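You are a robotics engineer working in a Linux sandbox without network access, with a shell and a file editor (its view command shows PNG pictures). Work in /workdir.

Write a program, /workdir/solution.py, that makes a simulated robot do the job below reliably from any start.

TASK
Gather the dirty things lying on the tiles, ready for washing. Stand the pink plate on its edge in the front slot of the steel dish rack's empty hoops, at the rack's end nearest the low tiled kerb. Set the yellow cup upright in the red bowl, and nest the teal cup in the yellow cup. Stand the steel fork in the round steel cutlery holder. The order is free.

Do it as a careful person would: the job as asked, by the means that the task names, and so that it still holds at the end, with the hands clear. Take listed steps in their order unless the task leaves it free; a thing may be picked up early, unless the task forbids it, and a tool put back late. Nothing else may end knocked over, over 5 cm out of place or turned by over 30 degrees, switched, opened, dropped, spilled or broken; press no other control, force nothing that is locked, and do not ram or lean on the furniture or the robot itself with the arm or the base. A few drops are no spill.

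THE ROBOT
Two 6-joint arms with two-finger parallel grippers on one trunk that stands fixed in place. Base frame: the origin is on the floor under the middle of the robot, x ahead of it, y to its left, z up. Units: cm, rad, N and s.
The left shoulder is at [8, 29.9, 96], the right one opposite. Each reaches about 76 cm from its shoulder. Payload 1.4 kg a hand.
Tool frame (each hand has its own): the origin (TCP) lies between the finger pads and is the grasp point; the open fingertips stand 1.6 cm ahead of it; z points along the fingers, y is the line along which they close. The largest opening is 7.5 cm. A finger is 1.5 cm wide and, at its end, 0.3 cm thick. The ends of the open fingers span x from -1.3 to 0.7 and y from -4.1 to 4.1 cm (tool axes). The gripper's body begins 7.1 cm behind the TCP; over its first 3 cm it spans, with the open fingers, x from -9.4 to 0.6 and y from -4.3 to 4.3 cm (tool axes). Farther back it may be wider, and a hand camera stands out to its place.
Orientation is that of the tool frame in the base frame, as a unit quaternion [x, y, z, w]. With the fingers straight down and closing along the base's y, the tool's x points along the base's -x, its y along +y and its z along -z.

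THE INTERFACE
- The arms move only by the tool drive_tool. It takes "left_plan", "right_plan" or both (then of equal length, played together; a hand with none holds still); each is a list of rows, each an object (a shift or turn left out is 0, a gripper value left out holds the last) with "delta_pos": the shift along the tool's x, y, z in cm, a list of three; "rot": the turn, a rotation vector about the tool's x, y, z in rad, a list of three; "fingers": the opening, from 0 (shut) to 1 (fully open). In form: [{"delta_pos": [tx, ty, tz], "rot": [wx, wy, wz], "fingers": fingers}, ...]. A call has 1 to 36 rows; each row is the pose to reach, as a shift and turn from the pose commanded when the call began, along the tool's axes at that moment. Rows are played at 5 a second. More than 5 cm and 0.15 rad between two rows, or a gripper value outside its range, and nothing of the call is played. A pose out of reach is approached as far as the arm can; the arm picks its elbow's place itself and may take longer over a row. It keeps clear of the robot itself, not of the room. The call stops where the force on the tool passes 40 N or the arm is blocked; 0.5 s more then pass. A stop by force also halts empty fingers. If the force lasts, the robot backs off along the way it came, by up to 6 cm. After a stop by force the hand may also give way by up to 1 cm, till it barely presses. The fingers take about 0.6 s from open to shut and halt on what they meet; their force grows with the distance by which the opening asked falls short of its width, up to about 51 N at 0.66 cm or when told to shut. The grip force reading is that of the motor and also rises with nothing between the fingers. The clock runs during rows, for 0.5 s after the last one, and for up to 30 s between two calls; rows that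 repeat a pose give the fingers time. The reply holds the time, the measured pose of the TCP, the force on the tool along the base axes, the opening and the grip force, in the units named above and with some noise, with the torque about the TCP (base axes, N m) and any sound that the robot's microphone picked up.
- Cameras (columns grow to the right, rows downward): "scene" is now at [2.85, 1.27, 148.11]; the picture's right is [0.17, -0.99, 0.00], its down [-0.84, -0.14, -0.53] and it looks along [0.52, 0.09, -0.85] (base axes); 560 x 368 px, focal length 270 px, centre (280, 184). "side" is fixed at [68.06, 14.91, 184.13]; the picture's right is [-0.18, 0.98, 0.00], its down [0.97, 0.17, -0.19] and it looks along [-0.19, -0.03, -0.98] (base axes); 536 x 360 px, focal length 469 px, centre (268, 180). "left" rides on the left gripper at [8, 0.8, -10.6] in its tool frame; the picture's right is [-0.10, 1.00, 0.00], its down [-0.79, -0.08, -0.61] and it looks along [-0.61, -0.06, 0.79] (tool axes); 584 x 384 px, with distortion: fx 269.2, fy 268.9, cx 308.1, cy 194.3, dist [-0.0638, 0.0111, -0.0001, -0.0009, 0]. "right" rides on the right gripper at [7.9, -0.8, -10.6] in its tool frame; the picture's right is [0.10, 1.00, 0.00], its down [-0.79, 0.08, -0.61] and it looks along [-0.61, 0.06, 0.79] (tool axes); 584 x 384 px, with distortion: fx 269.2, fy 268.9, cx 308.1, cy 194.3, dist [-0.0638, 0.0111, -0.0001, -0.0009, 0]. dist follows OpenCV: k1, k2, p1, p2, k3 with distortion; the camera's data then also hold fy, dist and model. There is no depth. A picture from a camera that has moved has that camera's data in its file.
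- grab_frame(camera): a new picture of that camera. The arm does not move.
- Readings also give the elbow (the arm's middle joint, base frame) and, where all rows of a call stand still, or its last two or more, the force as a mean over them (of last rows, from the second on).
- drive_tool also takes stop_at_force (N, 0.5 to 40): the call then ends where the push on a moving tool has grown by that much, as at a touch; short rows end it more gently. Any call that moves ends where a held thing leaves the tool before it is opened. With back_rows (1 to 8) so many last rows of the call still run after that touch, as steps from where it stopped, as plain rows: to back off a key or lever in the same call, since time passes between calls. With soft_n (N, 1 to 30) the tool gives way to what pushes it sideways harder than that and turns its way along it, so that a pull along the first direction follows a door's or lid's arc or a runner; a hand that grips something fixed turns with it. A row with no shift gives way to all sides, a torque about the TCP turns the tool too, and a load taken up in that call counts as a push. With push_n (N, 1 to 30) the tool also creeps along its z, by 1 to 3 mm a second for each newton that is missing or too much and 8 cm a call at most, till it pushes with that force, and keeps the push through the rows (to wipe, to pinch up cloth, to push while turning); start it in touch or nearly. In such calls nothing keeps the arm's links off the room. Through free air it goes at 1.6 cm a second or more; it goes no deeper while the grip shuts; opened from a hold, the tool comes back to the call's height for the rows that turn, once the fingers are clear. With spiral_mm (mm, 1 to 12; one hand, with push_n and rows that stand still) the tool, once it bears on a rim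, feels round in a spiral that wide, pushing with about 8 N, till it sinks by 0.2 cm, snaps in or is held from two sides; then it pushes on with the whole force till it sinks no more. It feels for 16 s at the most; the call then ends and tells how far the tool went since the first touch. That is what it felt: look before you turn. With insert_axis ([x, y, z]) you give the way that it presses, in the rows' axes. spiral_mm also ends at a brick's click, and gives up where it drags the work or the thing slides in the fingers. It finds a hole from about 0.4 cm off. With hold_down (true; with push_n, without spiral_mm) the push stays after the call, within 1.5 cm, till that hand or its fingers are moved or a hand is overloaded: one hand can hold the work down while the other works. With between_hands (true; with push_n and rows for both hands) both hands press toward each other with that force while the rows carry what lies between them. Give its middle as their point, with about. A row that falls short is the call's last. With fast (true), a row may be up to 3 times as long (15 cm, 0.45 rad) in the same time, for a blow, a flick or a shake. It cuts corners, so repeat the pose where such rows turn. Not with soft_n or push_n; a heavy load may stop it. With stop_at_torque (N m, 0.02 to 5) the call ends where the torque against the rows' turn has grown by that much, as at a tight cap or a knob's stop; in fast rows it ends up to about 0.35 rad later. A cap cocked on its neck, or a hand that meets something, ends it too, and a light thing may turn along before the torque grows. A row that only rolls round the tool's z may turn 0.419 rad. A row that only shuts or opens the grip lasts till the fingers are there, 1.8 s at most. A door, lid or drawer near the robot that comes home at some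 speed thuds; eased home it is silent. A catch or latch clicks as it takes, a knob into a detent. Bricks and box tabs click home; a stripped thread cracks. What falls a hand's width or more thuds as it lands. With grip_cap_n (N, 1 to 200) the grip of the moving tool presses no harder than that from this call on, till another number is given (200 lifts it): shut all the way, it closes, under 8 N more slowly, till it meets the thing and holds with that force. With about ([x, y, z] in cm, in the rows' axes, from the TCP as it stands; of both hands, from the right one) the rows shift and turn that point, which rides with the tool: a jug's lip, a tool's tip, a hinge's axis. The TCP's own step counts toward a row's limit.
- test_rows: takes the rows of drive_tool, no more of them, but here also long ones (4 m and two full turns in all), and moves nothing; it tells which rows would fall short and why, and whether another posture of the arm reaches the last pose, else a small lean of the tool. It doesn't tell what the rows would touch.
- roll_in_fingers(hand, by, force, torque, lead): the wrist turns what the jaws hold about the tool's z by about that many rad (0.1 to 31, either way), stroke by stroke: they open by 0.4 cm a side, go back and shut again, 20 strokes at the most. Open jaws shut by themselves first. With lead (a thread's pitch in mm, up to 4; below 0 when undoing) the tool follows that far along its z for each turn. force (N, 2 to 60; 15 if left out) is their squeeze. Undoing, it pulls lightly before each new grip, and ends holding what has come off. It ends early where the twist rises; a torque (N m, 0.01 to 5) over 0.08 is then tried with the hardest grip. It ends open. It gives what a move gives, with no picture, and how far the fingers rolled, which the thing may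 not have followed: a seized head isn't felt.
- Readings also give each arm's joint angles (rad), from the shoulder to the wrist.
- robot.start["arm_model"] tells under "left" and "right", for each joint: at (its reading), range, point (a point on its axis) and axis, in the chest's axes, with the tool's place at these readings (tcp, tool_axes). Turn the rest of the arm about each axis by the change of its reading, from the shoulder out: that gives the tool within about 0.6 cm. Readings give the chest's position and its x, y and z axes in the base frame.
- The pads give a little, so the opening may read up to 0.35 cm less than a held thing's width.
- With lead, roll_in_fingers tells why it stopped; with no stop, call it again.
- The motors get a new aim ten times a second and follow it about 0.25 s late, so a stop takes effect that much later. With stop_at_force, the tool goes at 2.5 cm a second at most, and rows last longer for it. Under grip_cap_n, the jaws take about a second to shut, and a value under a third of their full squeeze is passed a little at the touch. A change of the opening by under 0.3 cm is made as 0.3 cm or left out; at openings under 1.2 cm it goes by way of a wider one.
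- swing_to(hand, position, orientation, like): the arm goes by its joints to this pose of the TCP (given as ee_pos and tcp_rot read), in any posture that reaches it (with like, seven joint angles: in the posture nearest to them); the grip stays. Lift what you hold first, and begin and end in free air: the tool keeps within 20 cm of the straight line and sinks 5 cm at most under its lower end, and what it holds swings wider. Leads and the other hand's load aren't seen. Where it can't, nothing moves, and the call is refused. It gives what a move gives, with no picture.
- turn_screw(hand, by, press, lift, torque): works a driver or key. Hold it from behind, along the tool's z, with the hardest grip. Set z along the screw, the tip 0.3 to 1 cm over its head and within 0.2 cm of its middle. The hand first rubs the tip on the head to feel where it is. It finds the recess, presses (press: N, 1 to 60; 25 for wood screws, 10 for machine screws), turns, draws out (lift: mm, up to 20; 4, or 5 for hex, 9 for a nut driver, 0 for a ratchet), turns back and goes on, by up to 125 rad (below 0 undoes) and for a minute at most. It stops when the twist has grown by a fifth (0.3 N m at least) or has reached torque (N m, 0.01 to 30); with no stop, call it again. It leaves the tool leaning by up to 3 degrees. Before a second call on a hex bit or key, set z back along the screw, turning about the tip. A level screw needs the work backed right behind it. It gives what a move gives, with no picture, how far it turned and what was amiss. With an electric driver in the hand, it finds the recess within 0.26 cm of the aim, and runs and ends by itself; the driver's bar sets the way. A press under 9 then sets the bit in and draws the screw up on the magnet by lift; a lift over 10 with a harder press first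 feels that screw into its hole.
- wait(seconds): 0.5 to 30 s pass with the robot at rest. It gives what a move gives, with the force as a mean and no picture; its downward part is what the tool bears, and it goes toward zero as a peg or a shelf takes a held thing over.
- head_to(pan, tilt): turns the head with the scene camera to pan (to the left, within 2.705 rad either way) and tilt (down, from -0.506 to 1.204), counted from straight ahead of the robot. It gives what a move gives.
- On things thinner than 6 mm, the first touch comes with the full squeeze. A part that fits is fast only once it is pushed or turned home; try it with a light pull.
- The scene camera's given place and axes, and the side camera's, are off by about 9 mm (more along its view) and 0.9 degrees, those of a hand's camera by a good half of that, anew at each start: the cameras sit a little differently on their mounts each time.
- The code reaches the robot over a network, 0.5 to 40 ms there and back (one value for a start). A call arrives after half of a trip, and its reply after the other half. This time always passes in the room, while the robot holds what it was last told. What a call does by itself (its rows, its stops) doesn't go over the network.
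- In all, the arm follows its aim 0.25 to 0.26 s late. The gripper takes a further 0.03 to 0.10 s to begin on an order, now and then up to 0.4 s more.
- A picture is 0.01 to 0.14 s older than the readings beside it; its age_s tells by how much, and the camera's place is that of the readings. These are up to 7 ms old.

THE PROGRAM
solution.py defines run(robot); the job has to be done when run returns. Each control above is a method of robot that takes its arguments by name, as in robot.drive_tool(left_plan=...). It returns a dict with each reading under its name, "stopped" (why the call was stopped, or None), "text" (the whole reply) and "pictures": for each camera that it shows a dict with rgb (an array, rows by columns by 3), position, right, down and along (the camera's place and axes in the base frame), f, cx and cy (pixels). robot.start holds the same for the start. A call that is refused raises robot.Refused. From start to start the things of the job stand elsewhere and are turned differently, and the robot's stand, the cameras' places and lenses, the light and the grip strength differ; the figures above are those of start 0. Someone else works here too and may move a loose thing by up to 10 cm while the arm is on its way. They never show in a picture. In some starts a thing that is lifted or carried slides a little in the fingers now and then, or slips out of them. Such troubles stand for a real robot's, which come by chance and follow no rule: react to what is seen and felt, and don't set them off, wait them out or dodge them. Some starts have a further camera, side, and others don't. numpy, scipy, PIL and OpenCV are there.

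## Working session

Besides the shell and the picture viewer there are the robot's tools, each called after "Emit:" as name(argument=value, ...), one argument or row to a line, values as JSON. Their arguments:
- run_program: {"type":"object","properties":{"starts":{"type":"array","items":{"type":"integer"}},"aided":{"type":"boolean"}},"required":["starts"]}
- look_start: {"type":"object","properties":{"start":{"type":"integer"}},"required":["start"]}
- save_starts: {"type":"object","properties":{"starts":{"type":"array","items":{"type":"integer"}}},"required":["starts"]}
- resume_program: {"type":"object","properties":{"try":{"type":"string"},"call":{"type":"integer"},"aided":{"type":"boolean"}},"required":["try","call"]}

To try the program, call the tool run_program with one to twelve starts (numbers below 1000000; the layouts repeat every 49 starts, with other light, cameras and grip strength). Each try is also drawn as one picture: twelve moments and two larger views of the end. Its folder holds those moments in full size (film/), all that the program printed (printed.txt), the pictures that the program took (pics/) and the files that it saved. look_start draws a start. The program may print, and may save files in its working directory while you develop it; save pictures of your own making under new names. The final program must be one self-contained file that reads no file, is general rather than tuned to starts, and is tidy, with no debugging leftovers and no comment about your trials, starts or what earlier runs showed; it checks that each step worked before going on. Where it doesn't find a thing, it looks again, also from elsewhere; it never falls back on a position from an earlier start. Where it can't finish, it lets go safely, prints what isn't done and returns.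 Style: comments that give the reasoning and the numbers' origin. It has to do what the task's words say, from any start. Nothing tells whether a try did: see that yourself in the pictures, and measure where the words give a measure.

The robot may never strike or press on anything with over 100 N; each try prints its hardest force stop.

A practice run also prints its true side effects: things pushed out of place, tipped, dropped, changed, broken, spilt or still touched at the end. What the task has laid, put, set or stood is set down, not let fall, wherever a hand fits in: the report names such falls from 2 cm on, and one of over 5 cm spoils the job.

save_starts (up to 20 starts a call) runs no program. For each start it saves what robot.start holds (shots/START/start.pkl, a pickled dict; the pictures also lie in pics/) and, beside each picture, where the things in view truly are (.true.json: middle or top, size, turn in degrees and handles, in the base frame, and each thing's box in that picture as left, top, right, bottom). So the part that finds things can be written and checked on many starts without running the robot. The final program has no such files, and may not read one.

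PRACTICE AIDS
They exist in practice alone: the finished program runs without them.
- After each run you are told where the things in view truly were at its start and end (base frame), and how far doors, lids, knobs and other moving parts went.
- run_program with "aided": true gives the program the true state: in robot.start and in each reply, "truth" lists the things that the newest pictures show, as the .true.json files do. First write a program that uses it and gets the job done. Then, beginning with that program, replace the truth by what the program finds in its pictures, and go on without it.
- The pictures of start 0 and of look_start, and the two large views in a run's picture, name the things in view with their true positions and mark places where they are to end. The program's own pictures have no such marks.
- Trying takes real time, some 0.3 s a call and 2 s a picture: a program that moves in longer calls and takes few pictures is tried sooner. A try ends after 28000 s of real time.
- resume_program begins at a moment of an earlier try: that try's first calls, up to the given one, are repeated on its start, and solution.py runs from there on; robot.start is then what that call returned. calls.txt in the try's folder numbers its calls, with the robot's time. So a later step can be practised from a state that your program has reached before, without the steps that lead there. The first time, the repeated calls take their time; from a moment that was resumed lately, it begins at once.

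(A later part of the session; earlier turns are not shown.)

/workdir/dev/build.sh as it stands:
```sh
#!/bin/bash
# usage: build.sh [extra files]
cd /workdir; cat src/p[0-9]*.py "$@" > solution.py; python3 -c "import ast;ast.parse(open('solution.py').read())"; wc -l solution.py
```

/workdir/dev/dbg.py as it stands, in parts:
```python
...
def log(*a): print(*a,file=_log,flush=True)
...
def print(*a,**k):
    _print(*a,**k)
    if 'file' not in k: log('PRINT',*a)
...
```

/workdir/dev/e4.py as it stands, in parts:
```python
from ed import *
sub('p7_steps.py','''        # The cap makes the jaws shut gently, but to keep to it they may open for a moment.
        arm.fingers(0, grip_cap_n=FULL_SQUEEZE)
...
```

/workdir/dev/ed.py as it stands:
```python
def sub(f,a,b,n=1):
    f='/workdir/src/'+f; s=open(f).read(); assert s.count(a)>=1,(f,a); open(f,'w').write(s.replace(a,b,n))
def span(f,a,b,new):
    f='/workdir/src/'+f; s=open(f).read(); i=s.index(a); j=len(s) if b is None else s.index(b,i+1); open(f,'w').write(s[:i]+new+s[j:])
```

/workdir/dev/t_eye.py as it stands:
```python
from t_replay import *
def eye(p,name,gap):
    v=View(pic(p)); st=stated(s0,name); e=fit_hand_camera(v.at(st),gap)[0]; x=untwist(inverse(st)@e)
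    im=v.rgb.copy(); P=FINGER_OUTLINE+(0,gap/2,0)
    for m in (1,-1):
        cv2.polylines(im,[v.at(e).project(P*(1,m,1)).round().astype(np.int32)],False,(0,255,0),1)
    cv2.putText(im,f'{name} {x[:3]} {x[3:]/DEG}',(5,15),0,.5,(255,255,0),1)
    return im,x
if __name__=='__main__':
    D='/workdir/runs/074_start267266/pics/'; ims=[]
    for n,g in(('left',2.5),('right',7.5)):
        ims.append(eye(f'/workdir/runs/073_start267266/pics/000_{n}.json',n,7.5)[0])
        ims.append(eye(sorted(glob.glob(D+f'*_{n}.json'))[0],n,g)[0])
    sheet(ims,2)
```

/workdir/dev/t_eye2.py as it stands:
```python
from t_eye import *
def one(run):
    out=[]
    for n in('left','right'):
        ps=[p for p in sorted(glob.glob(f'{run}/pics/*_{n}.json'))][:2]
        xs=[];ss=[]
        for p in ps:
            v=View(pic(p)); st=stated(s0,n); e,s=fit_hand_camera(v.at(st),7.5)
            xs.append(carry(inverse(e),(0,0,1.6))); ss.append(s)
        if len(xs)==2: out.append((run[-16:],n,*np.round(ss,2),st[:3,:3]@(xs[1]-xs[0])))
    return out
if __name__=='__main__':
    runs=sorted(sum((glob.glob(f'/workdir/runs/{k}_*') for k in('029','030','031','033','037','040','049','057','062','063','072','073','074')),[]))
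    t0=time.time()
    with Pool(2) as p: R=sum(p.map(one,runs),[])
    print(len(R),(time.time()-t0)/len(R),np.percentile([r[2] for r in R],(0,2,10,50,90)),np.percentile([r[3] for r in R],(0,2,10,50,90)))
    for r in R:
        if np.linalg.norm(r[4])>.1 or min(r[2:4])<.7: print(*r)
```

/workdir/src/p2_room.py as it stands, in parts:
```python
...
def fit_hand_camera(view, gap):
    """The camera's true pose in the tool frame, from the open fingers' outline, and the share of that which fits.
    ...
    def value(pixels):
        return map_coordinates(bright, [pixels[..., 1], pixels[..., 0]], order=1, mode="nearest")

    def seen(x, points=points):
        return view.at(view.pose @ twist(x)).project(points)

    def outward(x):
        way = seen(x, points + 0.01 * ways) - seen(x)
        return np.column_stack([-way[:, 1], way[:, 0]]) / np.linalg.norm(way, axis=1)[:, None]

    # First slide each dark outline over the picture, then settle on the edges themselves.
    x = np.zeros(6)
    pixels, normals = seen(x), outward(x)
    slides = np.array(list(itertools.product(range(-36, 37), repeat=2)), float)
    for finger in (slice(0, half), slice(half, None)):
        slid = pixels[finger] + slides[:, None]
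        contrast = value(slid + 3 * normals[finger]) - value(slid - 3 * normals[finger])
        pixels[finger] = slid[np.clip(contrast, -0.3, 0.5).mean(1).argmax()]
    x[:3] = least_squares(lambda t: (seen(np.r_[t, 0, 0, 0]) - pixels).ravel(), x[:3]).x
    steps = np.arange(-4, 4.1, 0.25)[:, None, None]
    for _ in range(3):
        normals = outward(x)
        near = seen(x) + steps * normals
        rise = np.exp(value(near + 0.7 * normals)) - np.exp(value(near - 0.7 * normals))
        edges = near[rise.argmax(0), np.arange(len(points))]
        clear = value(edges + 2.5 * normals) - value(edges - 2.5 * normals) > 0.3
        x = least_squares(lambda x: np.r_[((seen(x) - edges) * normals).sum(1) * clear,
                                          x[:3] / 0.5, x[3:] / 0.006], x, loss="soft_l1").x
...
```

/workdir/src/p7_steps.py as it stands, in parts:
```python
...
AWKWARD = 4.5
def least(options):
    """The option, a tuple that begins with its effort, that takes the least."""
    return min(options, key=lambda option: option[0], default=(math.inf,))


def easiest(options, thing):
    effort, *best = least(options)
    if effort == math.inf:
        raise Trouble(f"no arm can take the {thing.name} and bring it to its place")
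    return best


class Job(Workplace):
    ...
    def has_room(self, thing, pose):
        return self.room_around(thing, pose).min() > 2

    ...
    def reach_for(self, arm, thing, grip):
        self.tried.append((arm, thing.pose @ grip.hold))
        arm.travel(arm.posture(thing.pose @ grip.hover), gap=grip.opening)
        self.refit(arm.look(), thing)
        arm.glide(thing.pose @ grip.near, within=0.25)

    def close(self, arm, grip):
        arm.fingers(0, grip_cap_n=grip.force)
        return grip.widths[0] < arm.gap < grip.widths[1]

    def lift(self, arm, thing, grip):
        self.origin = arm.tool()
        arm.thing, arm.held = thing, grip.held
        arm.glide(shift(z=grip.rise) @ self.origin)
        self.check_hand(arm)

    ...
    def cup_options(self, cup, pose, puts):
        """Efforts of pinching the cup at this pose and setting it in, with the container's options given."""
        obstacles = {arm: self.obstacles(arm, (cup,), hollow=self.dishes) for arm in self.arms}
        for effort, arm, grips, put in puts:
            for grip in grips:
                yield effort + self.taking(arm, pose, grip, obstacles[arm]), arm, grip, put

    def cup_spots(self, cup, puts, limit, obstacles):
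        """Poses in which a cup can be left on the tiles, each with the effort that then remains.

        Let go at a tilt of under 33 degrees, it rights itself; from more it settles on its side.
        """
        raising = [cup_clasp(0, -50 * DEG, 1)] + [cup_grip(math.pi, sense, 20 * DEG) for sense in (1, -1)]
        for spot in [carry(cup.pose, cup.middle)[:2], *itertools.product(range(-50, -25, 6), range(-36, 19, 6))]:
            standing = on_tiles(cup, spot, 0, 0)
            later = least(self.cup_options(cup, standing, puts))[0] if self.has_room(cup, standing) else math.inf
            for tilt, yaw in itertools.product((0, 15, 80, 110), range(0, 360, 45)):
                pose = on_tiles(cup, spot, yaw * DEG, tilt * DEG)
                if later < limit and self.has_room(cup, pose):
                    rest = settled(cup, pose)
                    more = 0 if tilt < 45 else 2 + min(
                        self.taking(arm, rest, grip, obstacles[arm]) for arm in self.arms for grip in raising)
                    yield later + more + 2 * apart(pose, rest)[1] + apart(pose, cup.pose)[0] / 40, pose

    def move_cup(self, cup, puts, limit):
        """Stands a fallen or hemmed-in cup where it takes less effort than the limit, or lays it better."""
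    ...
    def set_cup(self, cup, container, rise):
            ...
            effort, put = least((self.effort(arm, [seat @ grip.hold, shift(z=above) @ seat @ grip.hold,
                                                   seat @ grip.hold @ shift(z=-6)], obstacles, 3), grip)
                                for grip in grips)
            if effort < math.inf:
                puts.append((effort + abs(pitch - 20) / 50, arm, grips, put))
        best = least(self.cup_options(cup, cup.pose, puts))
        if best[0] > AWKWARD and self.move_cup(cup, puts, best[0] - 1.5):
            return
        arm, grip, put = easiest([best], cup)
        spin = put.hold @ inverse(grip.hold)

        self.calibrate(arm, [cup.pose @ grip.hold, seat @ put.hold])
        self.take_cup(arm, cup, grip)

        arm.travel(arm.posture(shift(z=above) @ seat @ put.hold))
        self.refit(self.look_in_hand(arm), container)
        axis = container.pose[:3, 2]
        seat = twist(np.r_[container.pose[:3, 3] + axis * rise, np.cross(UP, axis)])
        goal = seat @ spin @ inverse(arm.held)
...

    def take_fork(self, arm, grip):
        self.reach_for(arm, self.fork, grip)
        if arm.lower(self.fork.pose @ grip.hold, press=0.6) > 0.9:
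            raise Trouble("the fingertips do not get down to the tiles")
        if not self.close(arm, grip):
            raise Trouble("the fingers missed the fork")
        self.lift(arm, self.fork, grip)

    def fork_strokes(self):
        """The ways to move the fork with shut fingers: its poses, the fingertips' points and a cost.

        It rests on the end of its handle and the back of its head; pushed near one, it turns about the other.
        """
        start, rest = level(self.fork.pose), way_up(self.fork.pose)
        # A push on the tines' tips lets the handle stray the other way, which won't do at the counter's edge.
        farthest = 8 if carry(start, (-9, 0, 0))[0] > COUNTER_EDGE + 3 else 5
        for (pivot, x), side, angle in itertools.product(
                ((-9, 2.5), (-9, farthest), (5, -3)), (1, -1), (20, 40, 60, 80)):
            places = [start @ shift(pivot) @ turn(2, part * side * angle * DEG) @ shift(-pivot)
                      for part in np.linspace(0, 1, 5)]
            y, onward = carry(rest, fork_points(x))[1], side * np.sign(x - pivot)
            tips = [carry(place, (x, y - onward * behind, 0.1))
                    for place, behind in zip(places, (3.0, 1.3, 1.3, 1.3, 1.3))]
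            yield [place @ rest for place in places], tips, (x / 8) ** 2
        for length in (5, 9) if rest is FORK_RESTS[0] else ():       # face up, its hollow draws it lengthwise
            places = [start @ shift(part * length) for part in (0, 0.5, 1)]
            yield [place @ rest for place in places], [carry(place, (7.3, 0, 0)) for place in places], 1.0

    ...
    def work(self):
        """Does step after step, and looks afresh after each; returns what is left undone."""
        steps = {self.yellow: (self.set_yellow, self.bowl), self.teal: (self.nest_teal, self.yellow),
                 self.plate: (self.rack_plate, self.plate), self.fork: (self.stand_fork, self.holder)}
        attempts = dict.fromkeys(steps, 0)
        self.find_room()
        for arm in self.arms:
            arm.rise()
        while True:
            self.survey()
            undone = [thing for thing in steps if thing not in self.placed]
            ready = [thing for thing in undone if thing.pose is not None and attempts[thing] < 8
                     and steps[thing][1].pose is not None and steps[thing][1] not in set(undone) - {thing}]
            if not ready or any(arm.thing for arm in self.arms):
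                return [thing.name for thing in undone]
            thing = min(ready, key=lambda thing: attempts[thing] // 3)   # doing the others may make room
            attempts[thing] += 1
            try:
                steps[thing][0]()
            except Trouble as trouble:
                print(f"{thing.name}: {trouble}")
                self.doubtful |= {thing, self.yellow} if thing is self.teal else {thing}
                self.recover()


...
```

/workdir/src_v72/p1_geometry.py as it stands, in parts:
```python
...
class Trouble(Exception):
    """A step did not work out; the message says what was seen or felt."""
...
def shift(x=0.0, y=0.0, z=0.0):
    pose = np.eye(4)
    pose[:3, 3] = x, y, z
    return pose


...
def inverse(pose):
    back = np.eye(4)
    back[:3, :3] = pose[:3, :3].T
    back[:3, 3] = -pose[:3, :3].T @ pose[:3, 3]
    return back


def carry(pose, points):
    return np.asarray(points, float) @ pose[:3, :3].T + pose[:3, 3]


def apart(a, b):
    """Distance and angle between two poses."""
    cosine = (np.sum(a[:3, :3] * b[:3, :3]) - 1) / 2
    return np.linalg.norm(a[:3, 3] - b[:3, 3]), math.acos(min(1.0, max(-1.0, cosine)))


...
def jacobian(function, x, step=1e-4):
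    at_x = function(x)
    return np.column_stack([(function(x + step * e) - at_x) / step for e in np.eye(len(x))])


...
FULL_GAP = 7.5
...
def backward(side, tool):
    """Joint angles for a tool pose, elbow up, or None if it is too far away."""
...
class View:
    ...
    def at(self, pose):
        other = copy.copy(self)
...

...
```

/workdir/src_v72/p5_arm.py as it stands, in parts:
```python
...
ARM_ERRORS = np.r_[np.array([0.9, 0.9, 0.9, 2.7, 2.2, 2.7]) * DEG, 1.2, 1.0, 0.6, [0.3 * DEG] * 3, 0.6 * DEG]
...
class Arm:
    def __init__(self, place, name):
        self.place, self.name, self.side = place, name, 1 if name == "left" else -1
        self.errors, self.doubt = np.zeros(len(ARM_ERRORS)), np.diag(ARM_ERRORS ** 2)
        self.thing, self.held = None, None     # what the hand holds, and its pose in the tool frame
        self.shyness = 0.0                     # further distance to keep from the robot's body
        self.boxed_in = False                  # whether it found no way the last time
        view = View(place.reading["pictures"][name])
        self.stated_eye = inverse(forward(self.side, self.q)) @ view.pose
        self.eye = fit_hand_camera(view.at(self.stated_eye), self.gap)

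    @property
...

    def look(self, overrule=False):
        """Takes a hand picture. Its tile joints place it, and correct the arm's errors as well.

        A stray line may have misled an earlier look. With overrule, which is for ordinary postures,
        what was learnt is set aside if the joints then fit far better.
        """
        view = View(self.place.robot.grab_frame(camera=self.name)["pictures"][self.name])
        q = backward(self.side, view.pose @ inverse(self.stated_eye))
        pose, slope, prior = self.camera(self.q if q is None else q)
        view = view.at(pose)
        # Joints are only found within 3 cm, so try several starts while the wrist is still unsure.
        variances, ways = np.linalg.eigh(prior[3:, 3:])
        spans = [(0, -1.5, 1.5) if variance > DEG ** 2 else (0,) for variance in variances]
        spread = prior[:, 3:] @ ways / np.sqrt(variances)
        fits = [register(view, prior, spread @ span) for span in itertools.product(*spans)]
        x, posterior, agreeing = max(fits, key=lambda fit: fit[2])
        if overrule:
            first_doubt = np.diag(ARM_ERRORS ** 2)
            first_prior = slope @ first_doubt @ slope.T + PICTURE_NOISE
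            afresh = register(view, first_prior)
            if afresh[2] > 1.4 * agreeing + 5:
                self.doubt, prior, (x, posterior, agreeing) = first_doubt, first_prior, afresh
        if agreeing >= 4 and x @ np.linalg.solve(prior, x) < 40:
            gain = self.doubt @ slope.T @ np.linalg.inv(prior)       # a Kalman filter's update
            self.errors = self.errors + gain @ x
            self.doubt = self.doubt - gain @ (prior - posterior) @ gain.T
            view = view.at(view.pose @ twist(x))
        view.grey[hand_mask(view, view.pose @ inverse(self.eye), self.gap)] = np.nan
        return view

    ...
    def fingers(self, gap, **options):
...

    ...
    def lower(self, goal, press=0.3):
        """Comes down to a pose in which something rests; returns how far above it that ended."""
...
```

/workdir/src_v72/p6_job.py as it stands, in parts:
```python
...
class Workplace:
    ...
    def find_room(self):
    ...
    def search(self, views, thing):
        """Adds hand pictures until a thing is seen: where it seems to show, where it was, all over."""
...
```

View /workdir/m0.png

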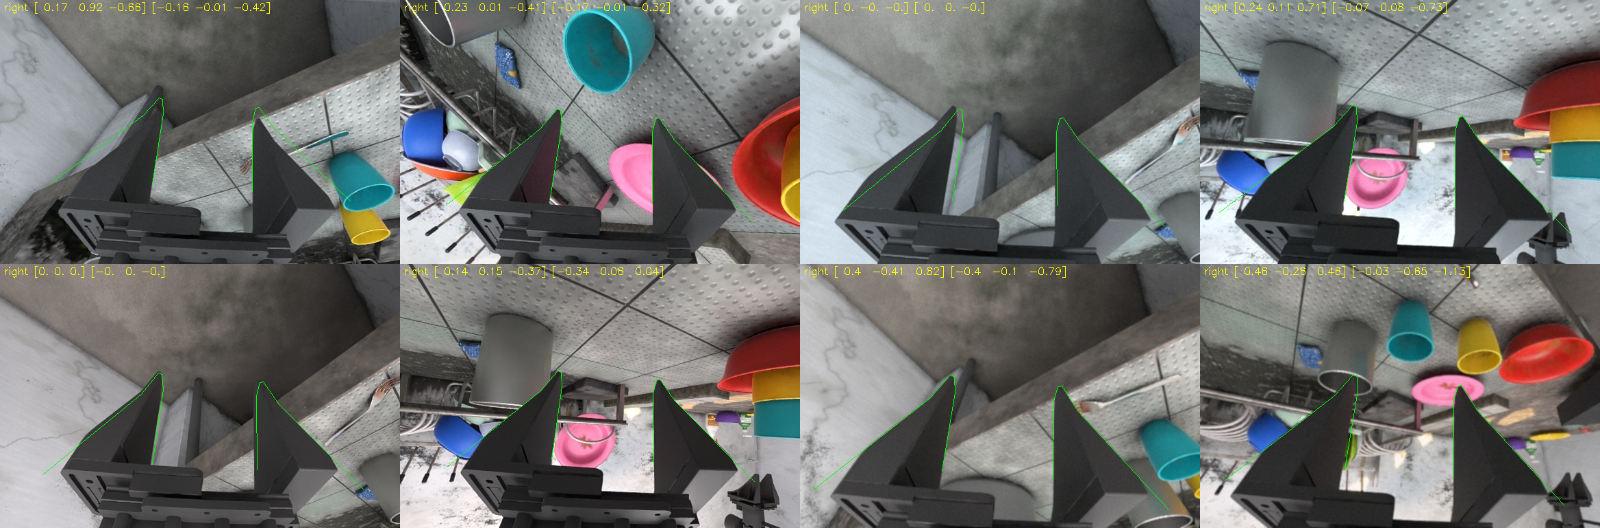

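```bash
cd /workdir/dev && grep -n "least_squares" ../src/*.py; cat > t_eye4.py <<'E'
from t_eye import *
_ls=lib.least_squares
def ls(f,x,**k):
    r=_ls(f,x,**k); print('x0',x.tolist(),'->',r.x.tolist(),r.nfev,r.message,r.cost); return r
lib.least_squares=ls
for run in('029_start116','062_start459'):
    eye(f'/workdir/runs/{run}/pics/000_right.json','right',7.5)
E
OMP_NUM_THREADS=1 timeout 300 python3 t_eye4.py | cut -c1-330; grep -n "def twist" -A14 ../src/p1_geometry.py; grep -n "def project" -A22 ../src/p1_geometry.py
```

```text
../src/p1_geometry.py:17:from scipy.optimize import least_squares
../src/p2_room.py:176:    x[:3] = least_squares(lambda t: (seen(np.r_[t, 0, 0, 0]) - pixels).ravel(), x[:3]).x
../src/p2_room.py:184:        x = least_squares(lambda x: np.r_[((seen(x) - edges) * normals).sum(1) * clear,
x0 [0.0, 0.0, 0.0] -> [-0.4716618849554782, -0.4062018430548668, 1.3462087679175347] 6 `ftol` termination condition is satisfied. 24743.239525414327
x0 [-0.4716618849554782, -0.4062018430548668, 1.3462087679175347, 0.0, 0.0, 0.0] -> [5.320043179862094e-13, 0.0, 5.821488039889355e-17, 0.0, 0.0, 0.0] 4 `gtol` termination condition is satisfied. 0.0
x0 [5.320043179862094e-13, 0.0, 5.821488039889355e-17, 0.0, 0.0, 0.0] -> [5.670736688453053e-13, -6.568313823507463e-15, -7.092253061661648e-15, 4.841786830409393e-14, 4.809347727073864e-13, -2.1923029185487394e-13] 2 `ftol` termination condition is satisfied. 19.416228731235588
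x0 [5.670736688453053e-13, -6.568313823507463e-15, -7.092253061661648e-15, 4.841786830409393e-14, 4.809347727073864e-13, -2.1923029185487394e-13] -> [6.182777508123581e-13, -1.6158586133545524e-14, -1.7532516012522817e-14, 1.1911186169282338e-13, 1.183138351650944e-12, -5.393242120231607e-13] 2 `ftol` termination condition is sa
x0 [0.0, 0.0, 0.0] -> [-0.604524539538059, -0.5331321673917278, 1.0119100258818219] 6 `ftol` termination condition is satisfied. 16627.496129279003
x0 [-0.604524539538059, -0.5331321673917278, 1.0119100258818219, 0.0, 0.0, 0.0] -> [2.857076351219824e-14, 3.3087224502121107e-22, 8.726785637983188e-16, 0.0, 0.0, 0.0] 4 `gtol` termination condition is satisfied. 0.0
x0 [2.857076351219824e-14, 3.3087224502121107e-22, 8.726785637983188e-16, 0.0, 0.0, 0.0] -> [3.0393903304466686e-14, 5.519512887707417e-16, 1.1179845806684334e-15, -7.439049355565703e-15, 2.63546520333372e-14, -7.965820286000312e-15] 2 `ftol` termination condition is satisfied. 87.36488339242116
x0 [3.0393903304466686e-14, 5.519512887707417e-16, 1.1179845806684334e-15, -7.439049355565703e-15, 2.63546520333372e-14, -7.965820286000312e-15] -> [3.305345617357593e-14, 1.3571242389613312e-15, 1.4758311861922064e-15, -1.8290957136177494e-14, 6.480018946438849e-14, -1.9586168808875212e-14] 2 `ftol` termination condition is sat
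53:def twist(six):
54-    """The pose made of a shift and a rotation vector."""
55-    pose = shift(*six[:3])
56-    pose[:3, :3] = cv2.Rodrigues(np.array(six[3:], float))[0]
57-    return pose
58-
59-
60-def untwist(pose):
61-    return np.r_[pose[:3, 3], Rotation.from_matrix(pose[:3, :3]).as_rotvec()]
62-
63-
64-def inverse(pose):
65-    back = np.eye(4)
66-    back[:3, :3] = pose[:3, :3].T
67-    back[:3, 3] = -pose[:3, :3].T @ pose[:3, 3]
181:    def project(self, points):
182-        """Pixels of points; those behind or far beside the camera land outside the picture."""
183-        local = (np.asarray(points, float) - self.pose[:3, 3]) @ self.pose[:3, :3]
184-        depth = np.maximum(local[..., 2], 1e-3)
185-        x, y = local[..., 0] / depth, local[..., 1] / depth
186-        k1, k2, p1, p2, k3 = self.distortion
187-        r2 = np.minimum(x * x + y * y, 2.5)
188-        gain = 1 + r2 * (k1 + r2 * (k2 + r2 * k3))
189-        bent = np.stack([x * gain + 2 * p1 * x * y + p2 * (r2 + 2 * x * x),
190-                         y * gain + 2 * p2 * x * y + p1 * (r2 + 2 * y * y)], -1)
191-        return np.where(local[..., 2:] > 1, bent * self.focal + self.centre, -999.0)
192-
193-    def rays(self, pixels):
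194-        (fx, fy), (cx, cy) = self.focal, self.centre
195-        lens = np.array([[fx, 0, cx], [0, fy, cy], [0, 0, 1]])
196-        flat = cv2.undistortPoints(np.array(pixels, float).reshape(-1, 1, 2), lens, self.distortion)
197-        return np.column_stack([flat[:, 0], np.ones(len(flat))]) @ self.pose[:3, :3].T
198-
199-    def on_level(self, pixels, z):
200-        rays, eye = self.rays(pixels), self.pose[:3, 3]
201-        return eye + rays * ((z - eye[2]) / rays[:, 2:])
202-
203-    def sample(self, image, points):
```

```bash
cd /workdir/dev && python3 - <<'E'
from ed import *
span('p2_room.py','    # First slide each dark outline','    steps = np.arange(-4, 4.1, 0.25)','''    # First try every shift of the mount, mm by mm, for a dark outline; then settle on the edges themselves.
    x = np.zeros(6)
    shifts = np.array(list(itertools.product(range(-15, 16), repeat=3))) / 10
    slope = jacobian(lambda x: seen(x).ravel(), x)[:, :3]
    pixels, normals = seen(x) + (shifts @ slope.T).reshape(len(shifts), -1, 2), outward(x)
    contrast = value(pixels + 3 * normals) - value(pixels - 3 * normals)
    x[:3] = shifts[np.clip(contrast, -0.3, 0.5).mean(1).argmax()]
''')
E
grep -n "def jacobian" -A5 ../src/p1_geometry.py; sed -i 's/min(r\[2:4\])<.7/min(r[2:4])<.58/' t_eye2.py;  OMP_NUM_THREADS=1 timeout 560 python3 t_eye2.py
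```

```text
98:def jacobian(function, x, step=1e-4):
99-    at_x = function(x)
100-    return np.column_stack([(function(x + step * e) - at_x) / step for e in np.eye(len(x))])
101-
102-
103-# --------------------------------------------------------------------------------------------
257 0.19639016589302033 [0.45 0.59 0.67 0.83 0.91] [0.39 0.61 0.72 0.8  0.87]
uns/029_start103 right 0.55 0.74 [ 0.01 -0.   -0.02]
uns/029_start111 right 0.68 0.55 [-0.02 -0.01  0.01]
uns/062_start466 left 0.92 0.54 [-0.01 -0.01  0.01]
uns/062_start480 right 0.55 0.82 [ 0.02 -0.01 -0.07]
/072_start401334 left 0.78 0.79 [-0.05  0.01  0.11]
/073_start715241 right 0.78 0.62 [-0.05  0.03  0.1 ]
/074_start267266 left 0.45 0.39 [-1.16  0.18  2.13]
/074_start267266 right 0.51 0.72 [ 0.62  0.29 -1.08]
```

```bash
cd /workdir/dev && python3 - <<'E'
from ed import *
sub('p5_arm.py','''        self.eye = fit_hand_camera(view.at(self.stated_eye), self.gap)
''','''        self.eye, self.eye_share = fit_hand_camera(view.at(self.stated_eye), self.gap)
''')
sub('p5_arm.py','''    def look(self, overrule=False):
''','''    def check_eye(self, view):
        """Fingers seen against something dark place the camera badly; a clearer picture replaces that fit."""
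        if self.eye_share < 0.7 and self.gap > FULL_GAP - 0.5:       # 0.8 is usual over the tiles
            eye, share = fit_hand_camera(view.at(self.stated_eye), self.gap)
            if share > self.eye_share:
                if apart(inverse(eye), inverse(self.eye))[0] > 0.2:  # what was learnt with it is off as well
                    self.doubt = np.diag(ARM_ERRORS ** 2)
                self.eye, self.eye_share = eye, share

    def look(self, overrule=False):
''')
sub('p5_arm.py','''        q = backward(self.side, view.pose @ inverse(self.stated_eye))
''','''        self.check_eye(view)
        q = backward(self.side, view.pose @ inverse(self.stated_eye))
''')
E
grep -h -B2 "fingers 0 ->" ../runs/0[2-6]*/log.txt | grep -A1 "rows at.* 7[56]\.[0-9]* *\] err" | grep -v "^--" | cut -c1-150 | head -0
cat > t_fz.py <<'E'
import re,glob,numpy as np
R=[]
for f in sorted(glob.glob('/workdir/runs/0[2-7]*/log.txt')):
    L=open(f).read().split('\n'); fork=False
    for k,l in enumerate(L):
        if l.startswith('>reach_for'): fork='fork' in l
        m=re.search(r'fingers 0 -> (\S+)',l)
        if m and fork:
            a=re.search(r'at \[(.*?)\] err \[(.*?)\].*F \[(.*?)\]',L[k-1])
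            if a: R.append((f.split('/')[-2],float(m[1]),*[float(a[i].split()[2]) for i in(1,2,3)]))
            fork=False
A=np.array([r[1:] for r in R]); ok=A[:,0]>.12
print(len(A),ok.sum()); print(np.percentile(A[ok],(0,5,25,50,75,95,100),axis=0))
for r in R:
    if r[1]<=.12: print(r)
E
python3 t_fz.py
```

```text
188 173
[[ 0.25  76.22   0.09  -0.9  ]
 [ 0.61  76.4    0.328  2.26 ]
 [ 0.74  76.55   0.52   3.8  ]
 [ 0.77  76.66   0.62   5.2  ]
 [ 0.86  76.78   0.76   8.   ]
 [ 2.192 77.044  1.008 19.12 ]
 [ 2.45  77.14   1.15  23.3  ]]
('020_start34', 0.0, 76.99, 0.89, 22.9)
('020_start83', 0.0, 77.25, 1.21, 21.0)
('020_start83', 0.0, 77.12, 1.07, 22.5)
('037_start210', 0.0, 76.7, 0.69, 6.9)
('037_start210', 0.0, 76.74, 0.73, 5.8)
('037_start210', 0.0, 76.7, 0.69, 6.3)
('057_start431', 0.0, 77.09, 0.53, 12.4)
('074_start267266', 0.0, 76.52, 0.26, 2.1)
('074_start267266', 0.0, 76.29, 0.05, 2.2)
('074_start267266', 0.0, 76.37, 0.13, 4.4)
('074_start267266', 0.0, 76.22, -0.03, 1.9)
('074_start267266', 0.0, 76.2, -0.04, 1.5)
('074_start267266', 0.09, 76.03, -0.2, 3.0)
('074_start267266', 0.0, 76.26, 0.03, 1.0)
('074_start267266', 0.0, 76.42, 0.01, 2.1)
```

```bash
cd /workdir/dev && python3 - <<'E'
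from ed import *
span('p7_steps.py','''    def take_fork(self, arm, grip):''','''    def fork_strokes(self):''','''    def take_fork(self, arm, grip):
        self.reach_for(arm, self.fork, grip)
        for deeper in (0, 0.4, 0.8):
            above = arm.lower(shift(z=-deeper) @ self.fork.pose @ grip.hold, press=0.6)
            if above > 0.9:
                raise Trouble("the fingertips do not get down to the tiles")
            if self.close(arm, grip):
                self.lift(arm, self.fork, grip)
                return
            if above > -0.1:                   # the tiles did stop the fingertips, so deeper is no use
                break
            arm.fingers(grip.opening)
        raise Trouble("the fingers missed the fork")

''')
sub('p7_steps.py','''            later = least(self.cup_options(cup, standing, puts))[0] if self.has_room(cup, standing) else math.inf
            for tilt''','''            free = self.has_room(cup, standing) and not self.hems_in_yellow(cup, standing)
            later = least(self.cup_options(cup, standing, puts))[0] if free else math.inf
            for tilt''')
sub('p7_steps.py','''    def cup_spots(self''','''    def hems_in_yellow(self, cup, pose):
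        """Whether the teal cup at this pose is within a hand's width of a yellow cup that has yet to be taken."""
        return (cup is self.teal and pose is not None and self.yellow not in self.placed
                and math.dist(carry(pose, cup.middle), carry(self.yellow.pose, cup.middle)) < 17)

    def cup_spots(self''')
sub('p7_steps.py','''            return
        arm, grip, put = easiest([best], cup)
''','''            return
        # The other things make room by going to their places, but the teal cup has to be set aside.
        if (best[0] == math.inf and self.hems_in_yellow(self.teal, self.teal.pose)
                and self.move_cup(self.teal, puts, AWKWARD)):
            return
        arm, grip, put = easiest([best], cup)
''')
span('p7_steps.py','''        attempts = dict.fromkeys(steps, 0)''','''        self.find_room()''','''        attempts, failures = dict.fromkeys(steps, 0), dict.fromkeys(steps, 0)
''')
sub('p7_steps.py','''key=lambda thing: attempts[thing] // 3)''','''key=lambda thing: failures[thing] // 3)''')
sub('p7_steps.py','''attempts[thing] < 8''','''attempts[thing] < 10''')
sub('p7_steps.py','''                print(f"{thing.name}: {trouble}")
''','''                print(f"{thing.name}: {trouble}")
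                failures[thing] += 1
''')
E
time ALL=1 NOPLATE=1 SC=12 OMP_NUM_THREADS=1 timeout 560 python3 t_land.py yellow 3 15 21 30 43 51 58
```

```text
3 of 7 direct 0
3 [[-39.  -3.] -109 r0 holder 14.6] move_cup l 3.4 | tilt 80 | yell r 3.3 23s
15 [[-29. -14.] 16 r0 holder 2.2] move_cup l 2.9 | tilt 80 | move_cup r 7.0 | tilt 80 | yell l 1.9 38s
21 [[-23. -21.] 32 r0 holder 0.5] !!no arm can take the yell @set_yellow/set_cup/e
30 [[-21. -22.] -146 r0 holder 2.4] !!no arm can take the yell @set_yellow/set_cup/e
43 [[-31. -11.] -57 r0 holder 5.6] move_cup l 3.3 | tilt 80 | move_cup l 5.6 | tilt 80 | yell l 2.1 35s
51 [[-41.   5.] -90 r0 holder 24.0] move_cup l 2.9 | tilt 80 | !!no arm can take the yell @set_yellow/set_cup/e
58 [[-34. -34.] 75 r0 holder 0.6] !!no arm can take the yell @set_yellow/set_cup/e
real	1m17.743s
user	2m24.632s
sys	0m0.172s
```

```bash
cd /workdir/dev && python3 - <<'E'
from ed import *
sub('p7_steps.py','''        attempts, failures = dict.fromkeys(steps, 0), dict.fromkeys(steps, 0)
''','''        attempts = dict.fromkeys(steps, 0)     # one that fails counts twice
''')
sub('p7_steps.py','''key=lambda thing: failures[thing] // 3)''','''key=lambda thing: attempts[thing] // 6)''')
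sub('p7_steps.py','''attempts[thing] < 10''','''attempts[thing] < 18''')
sub('p7_steps.py','''                failures[thing] += 1
''','''                attempts[thing] += 1
''')
E
time OMP_NUM_THREADS=1 timeout 570 python3 t_move.py yellow 100:180
```

```text
yellow 80 of 80 without trouble 80
real	3m15.927s
user	6m13.503s
sys	0m0.309s
```

```bash
cd /workdir/dev && time OMP_NUM_THREADS=1 timeout 575 python3 t_move.py plate 100:140
```

```text
plate 40 of 40 without trouble 40
real	1m34.292s
user	2m57.367s
sys	0m0.218s
```

```bash
cd /workdir/dev && export OMP_NUM_THREADS=1; timeout 280 python3 t_move.py teal 100:180; timeout 290 python3 t_move.py fork 100:160
```

```text
teal 80 of 80 without trouble 80
```

```bash
cd /workdir && dev/build.sh && awk 'length>120' solution.py; python3 -m pyflakes solution.py 2>/dev/null; python3 - <<'E'
import random
random.seed(91)
L=list(range(40)); random.shuffle(L)
S=[random.randrange(1000,20400)*49+l for l in L+L[:8]]
for k in range(0,48,12): print(S[k:k+12])
E
```

```text
2106 solution.py
[474676, 119903, 887688, 144174, 676693, 734609, 343915, 911528, 365232, 161277, 916630, 748840]
[716027, 503744, 889577, 615853, 295283, 953753, 762258, 598555, 771850, 957374, 374187, 602531]
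[762749, 616360, 144324, 714230, 337421, 871228, 539957, 399676, 886003, 981694, 933038, 286381]
[211543, 706101, 123909, 63705, 572480, 915320, 304637, 77534, 717951, 62133, 858366, 531092]
```

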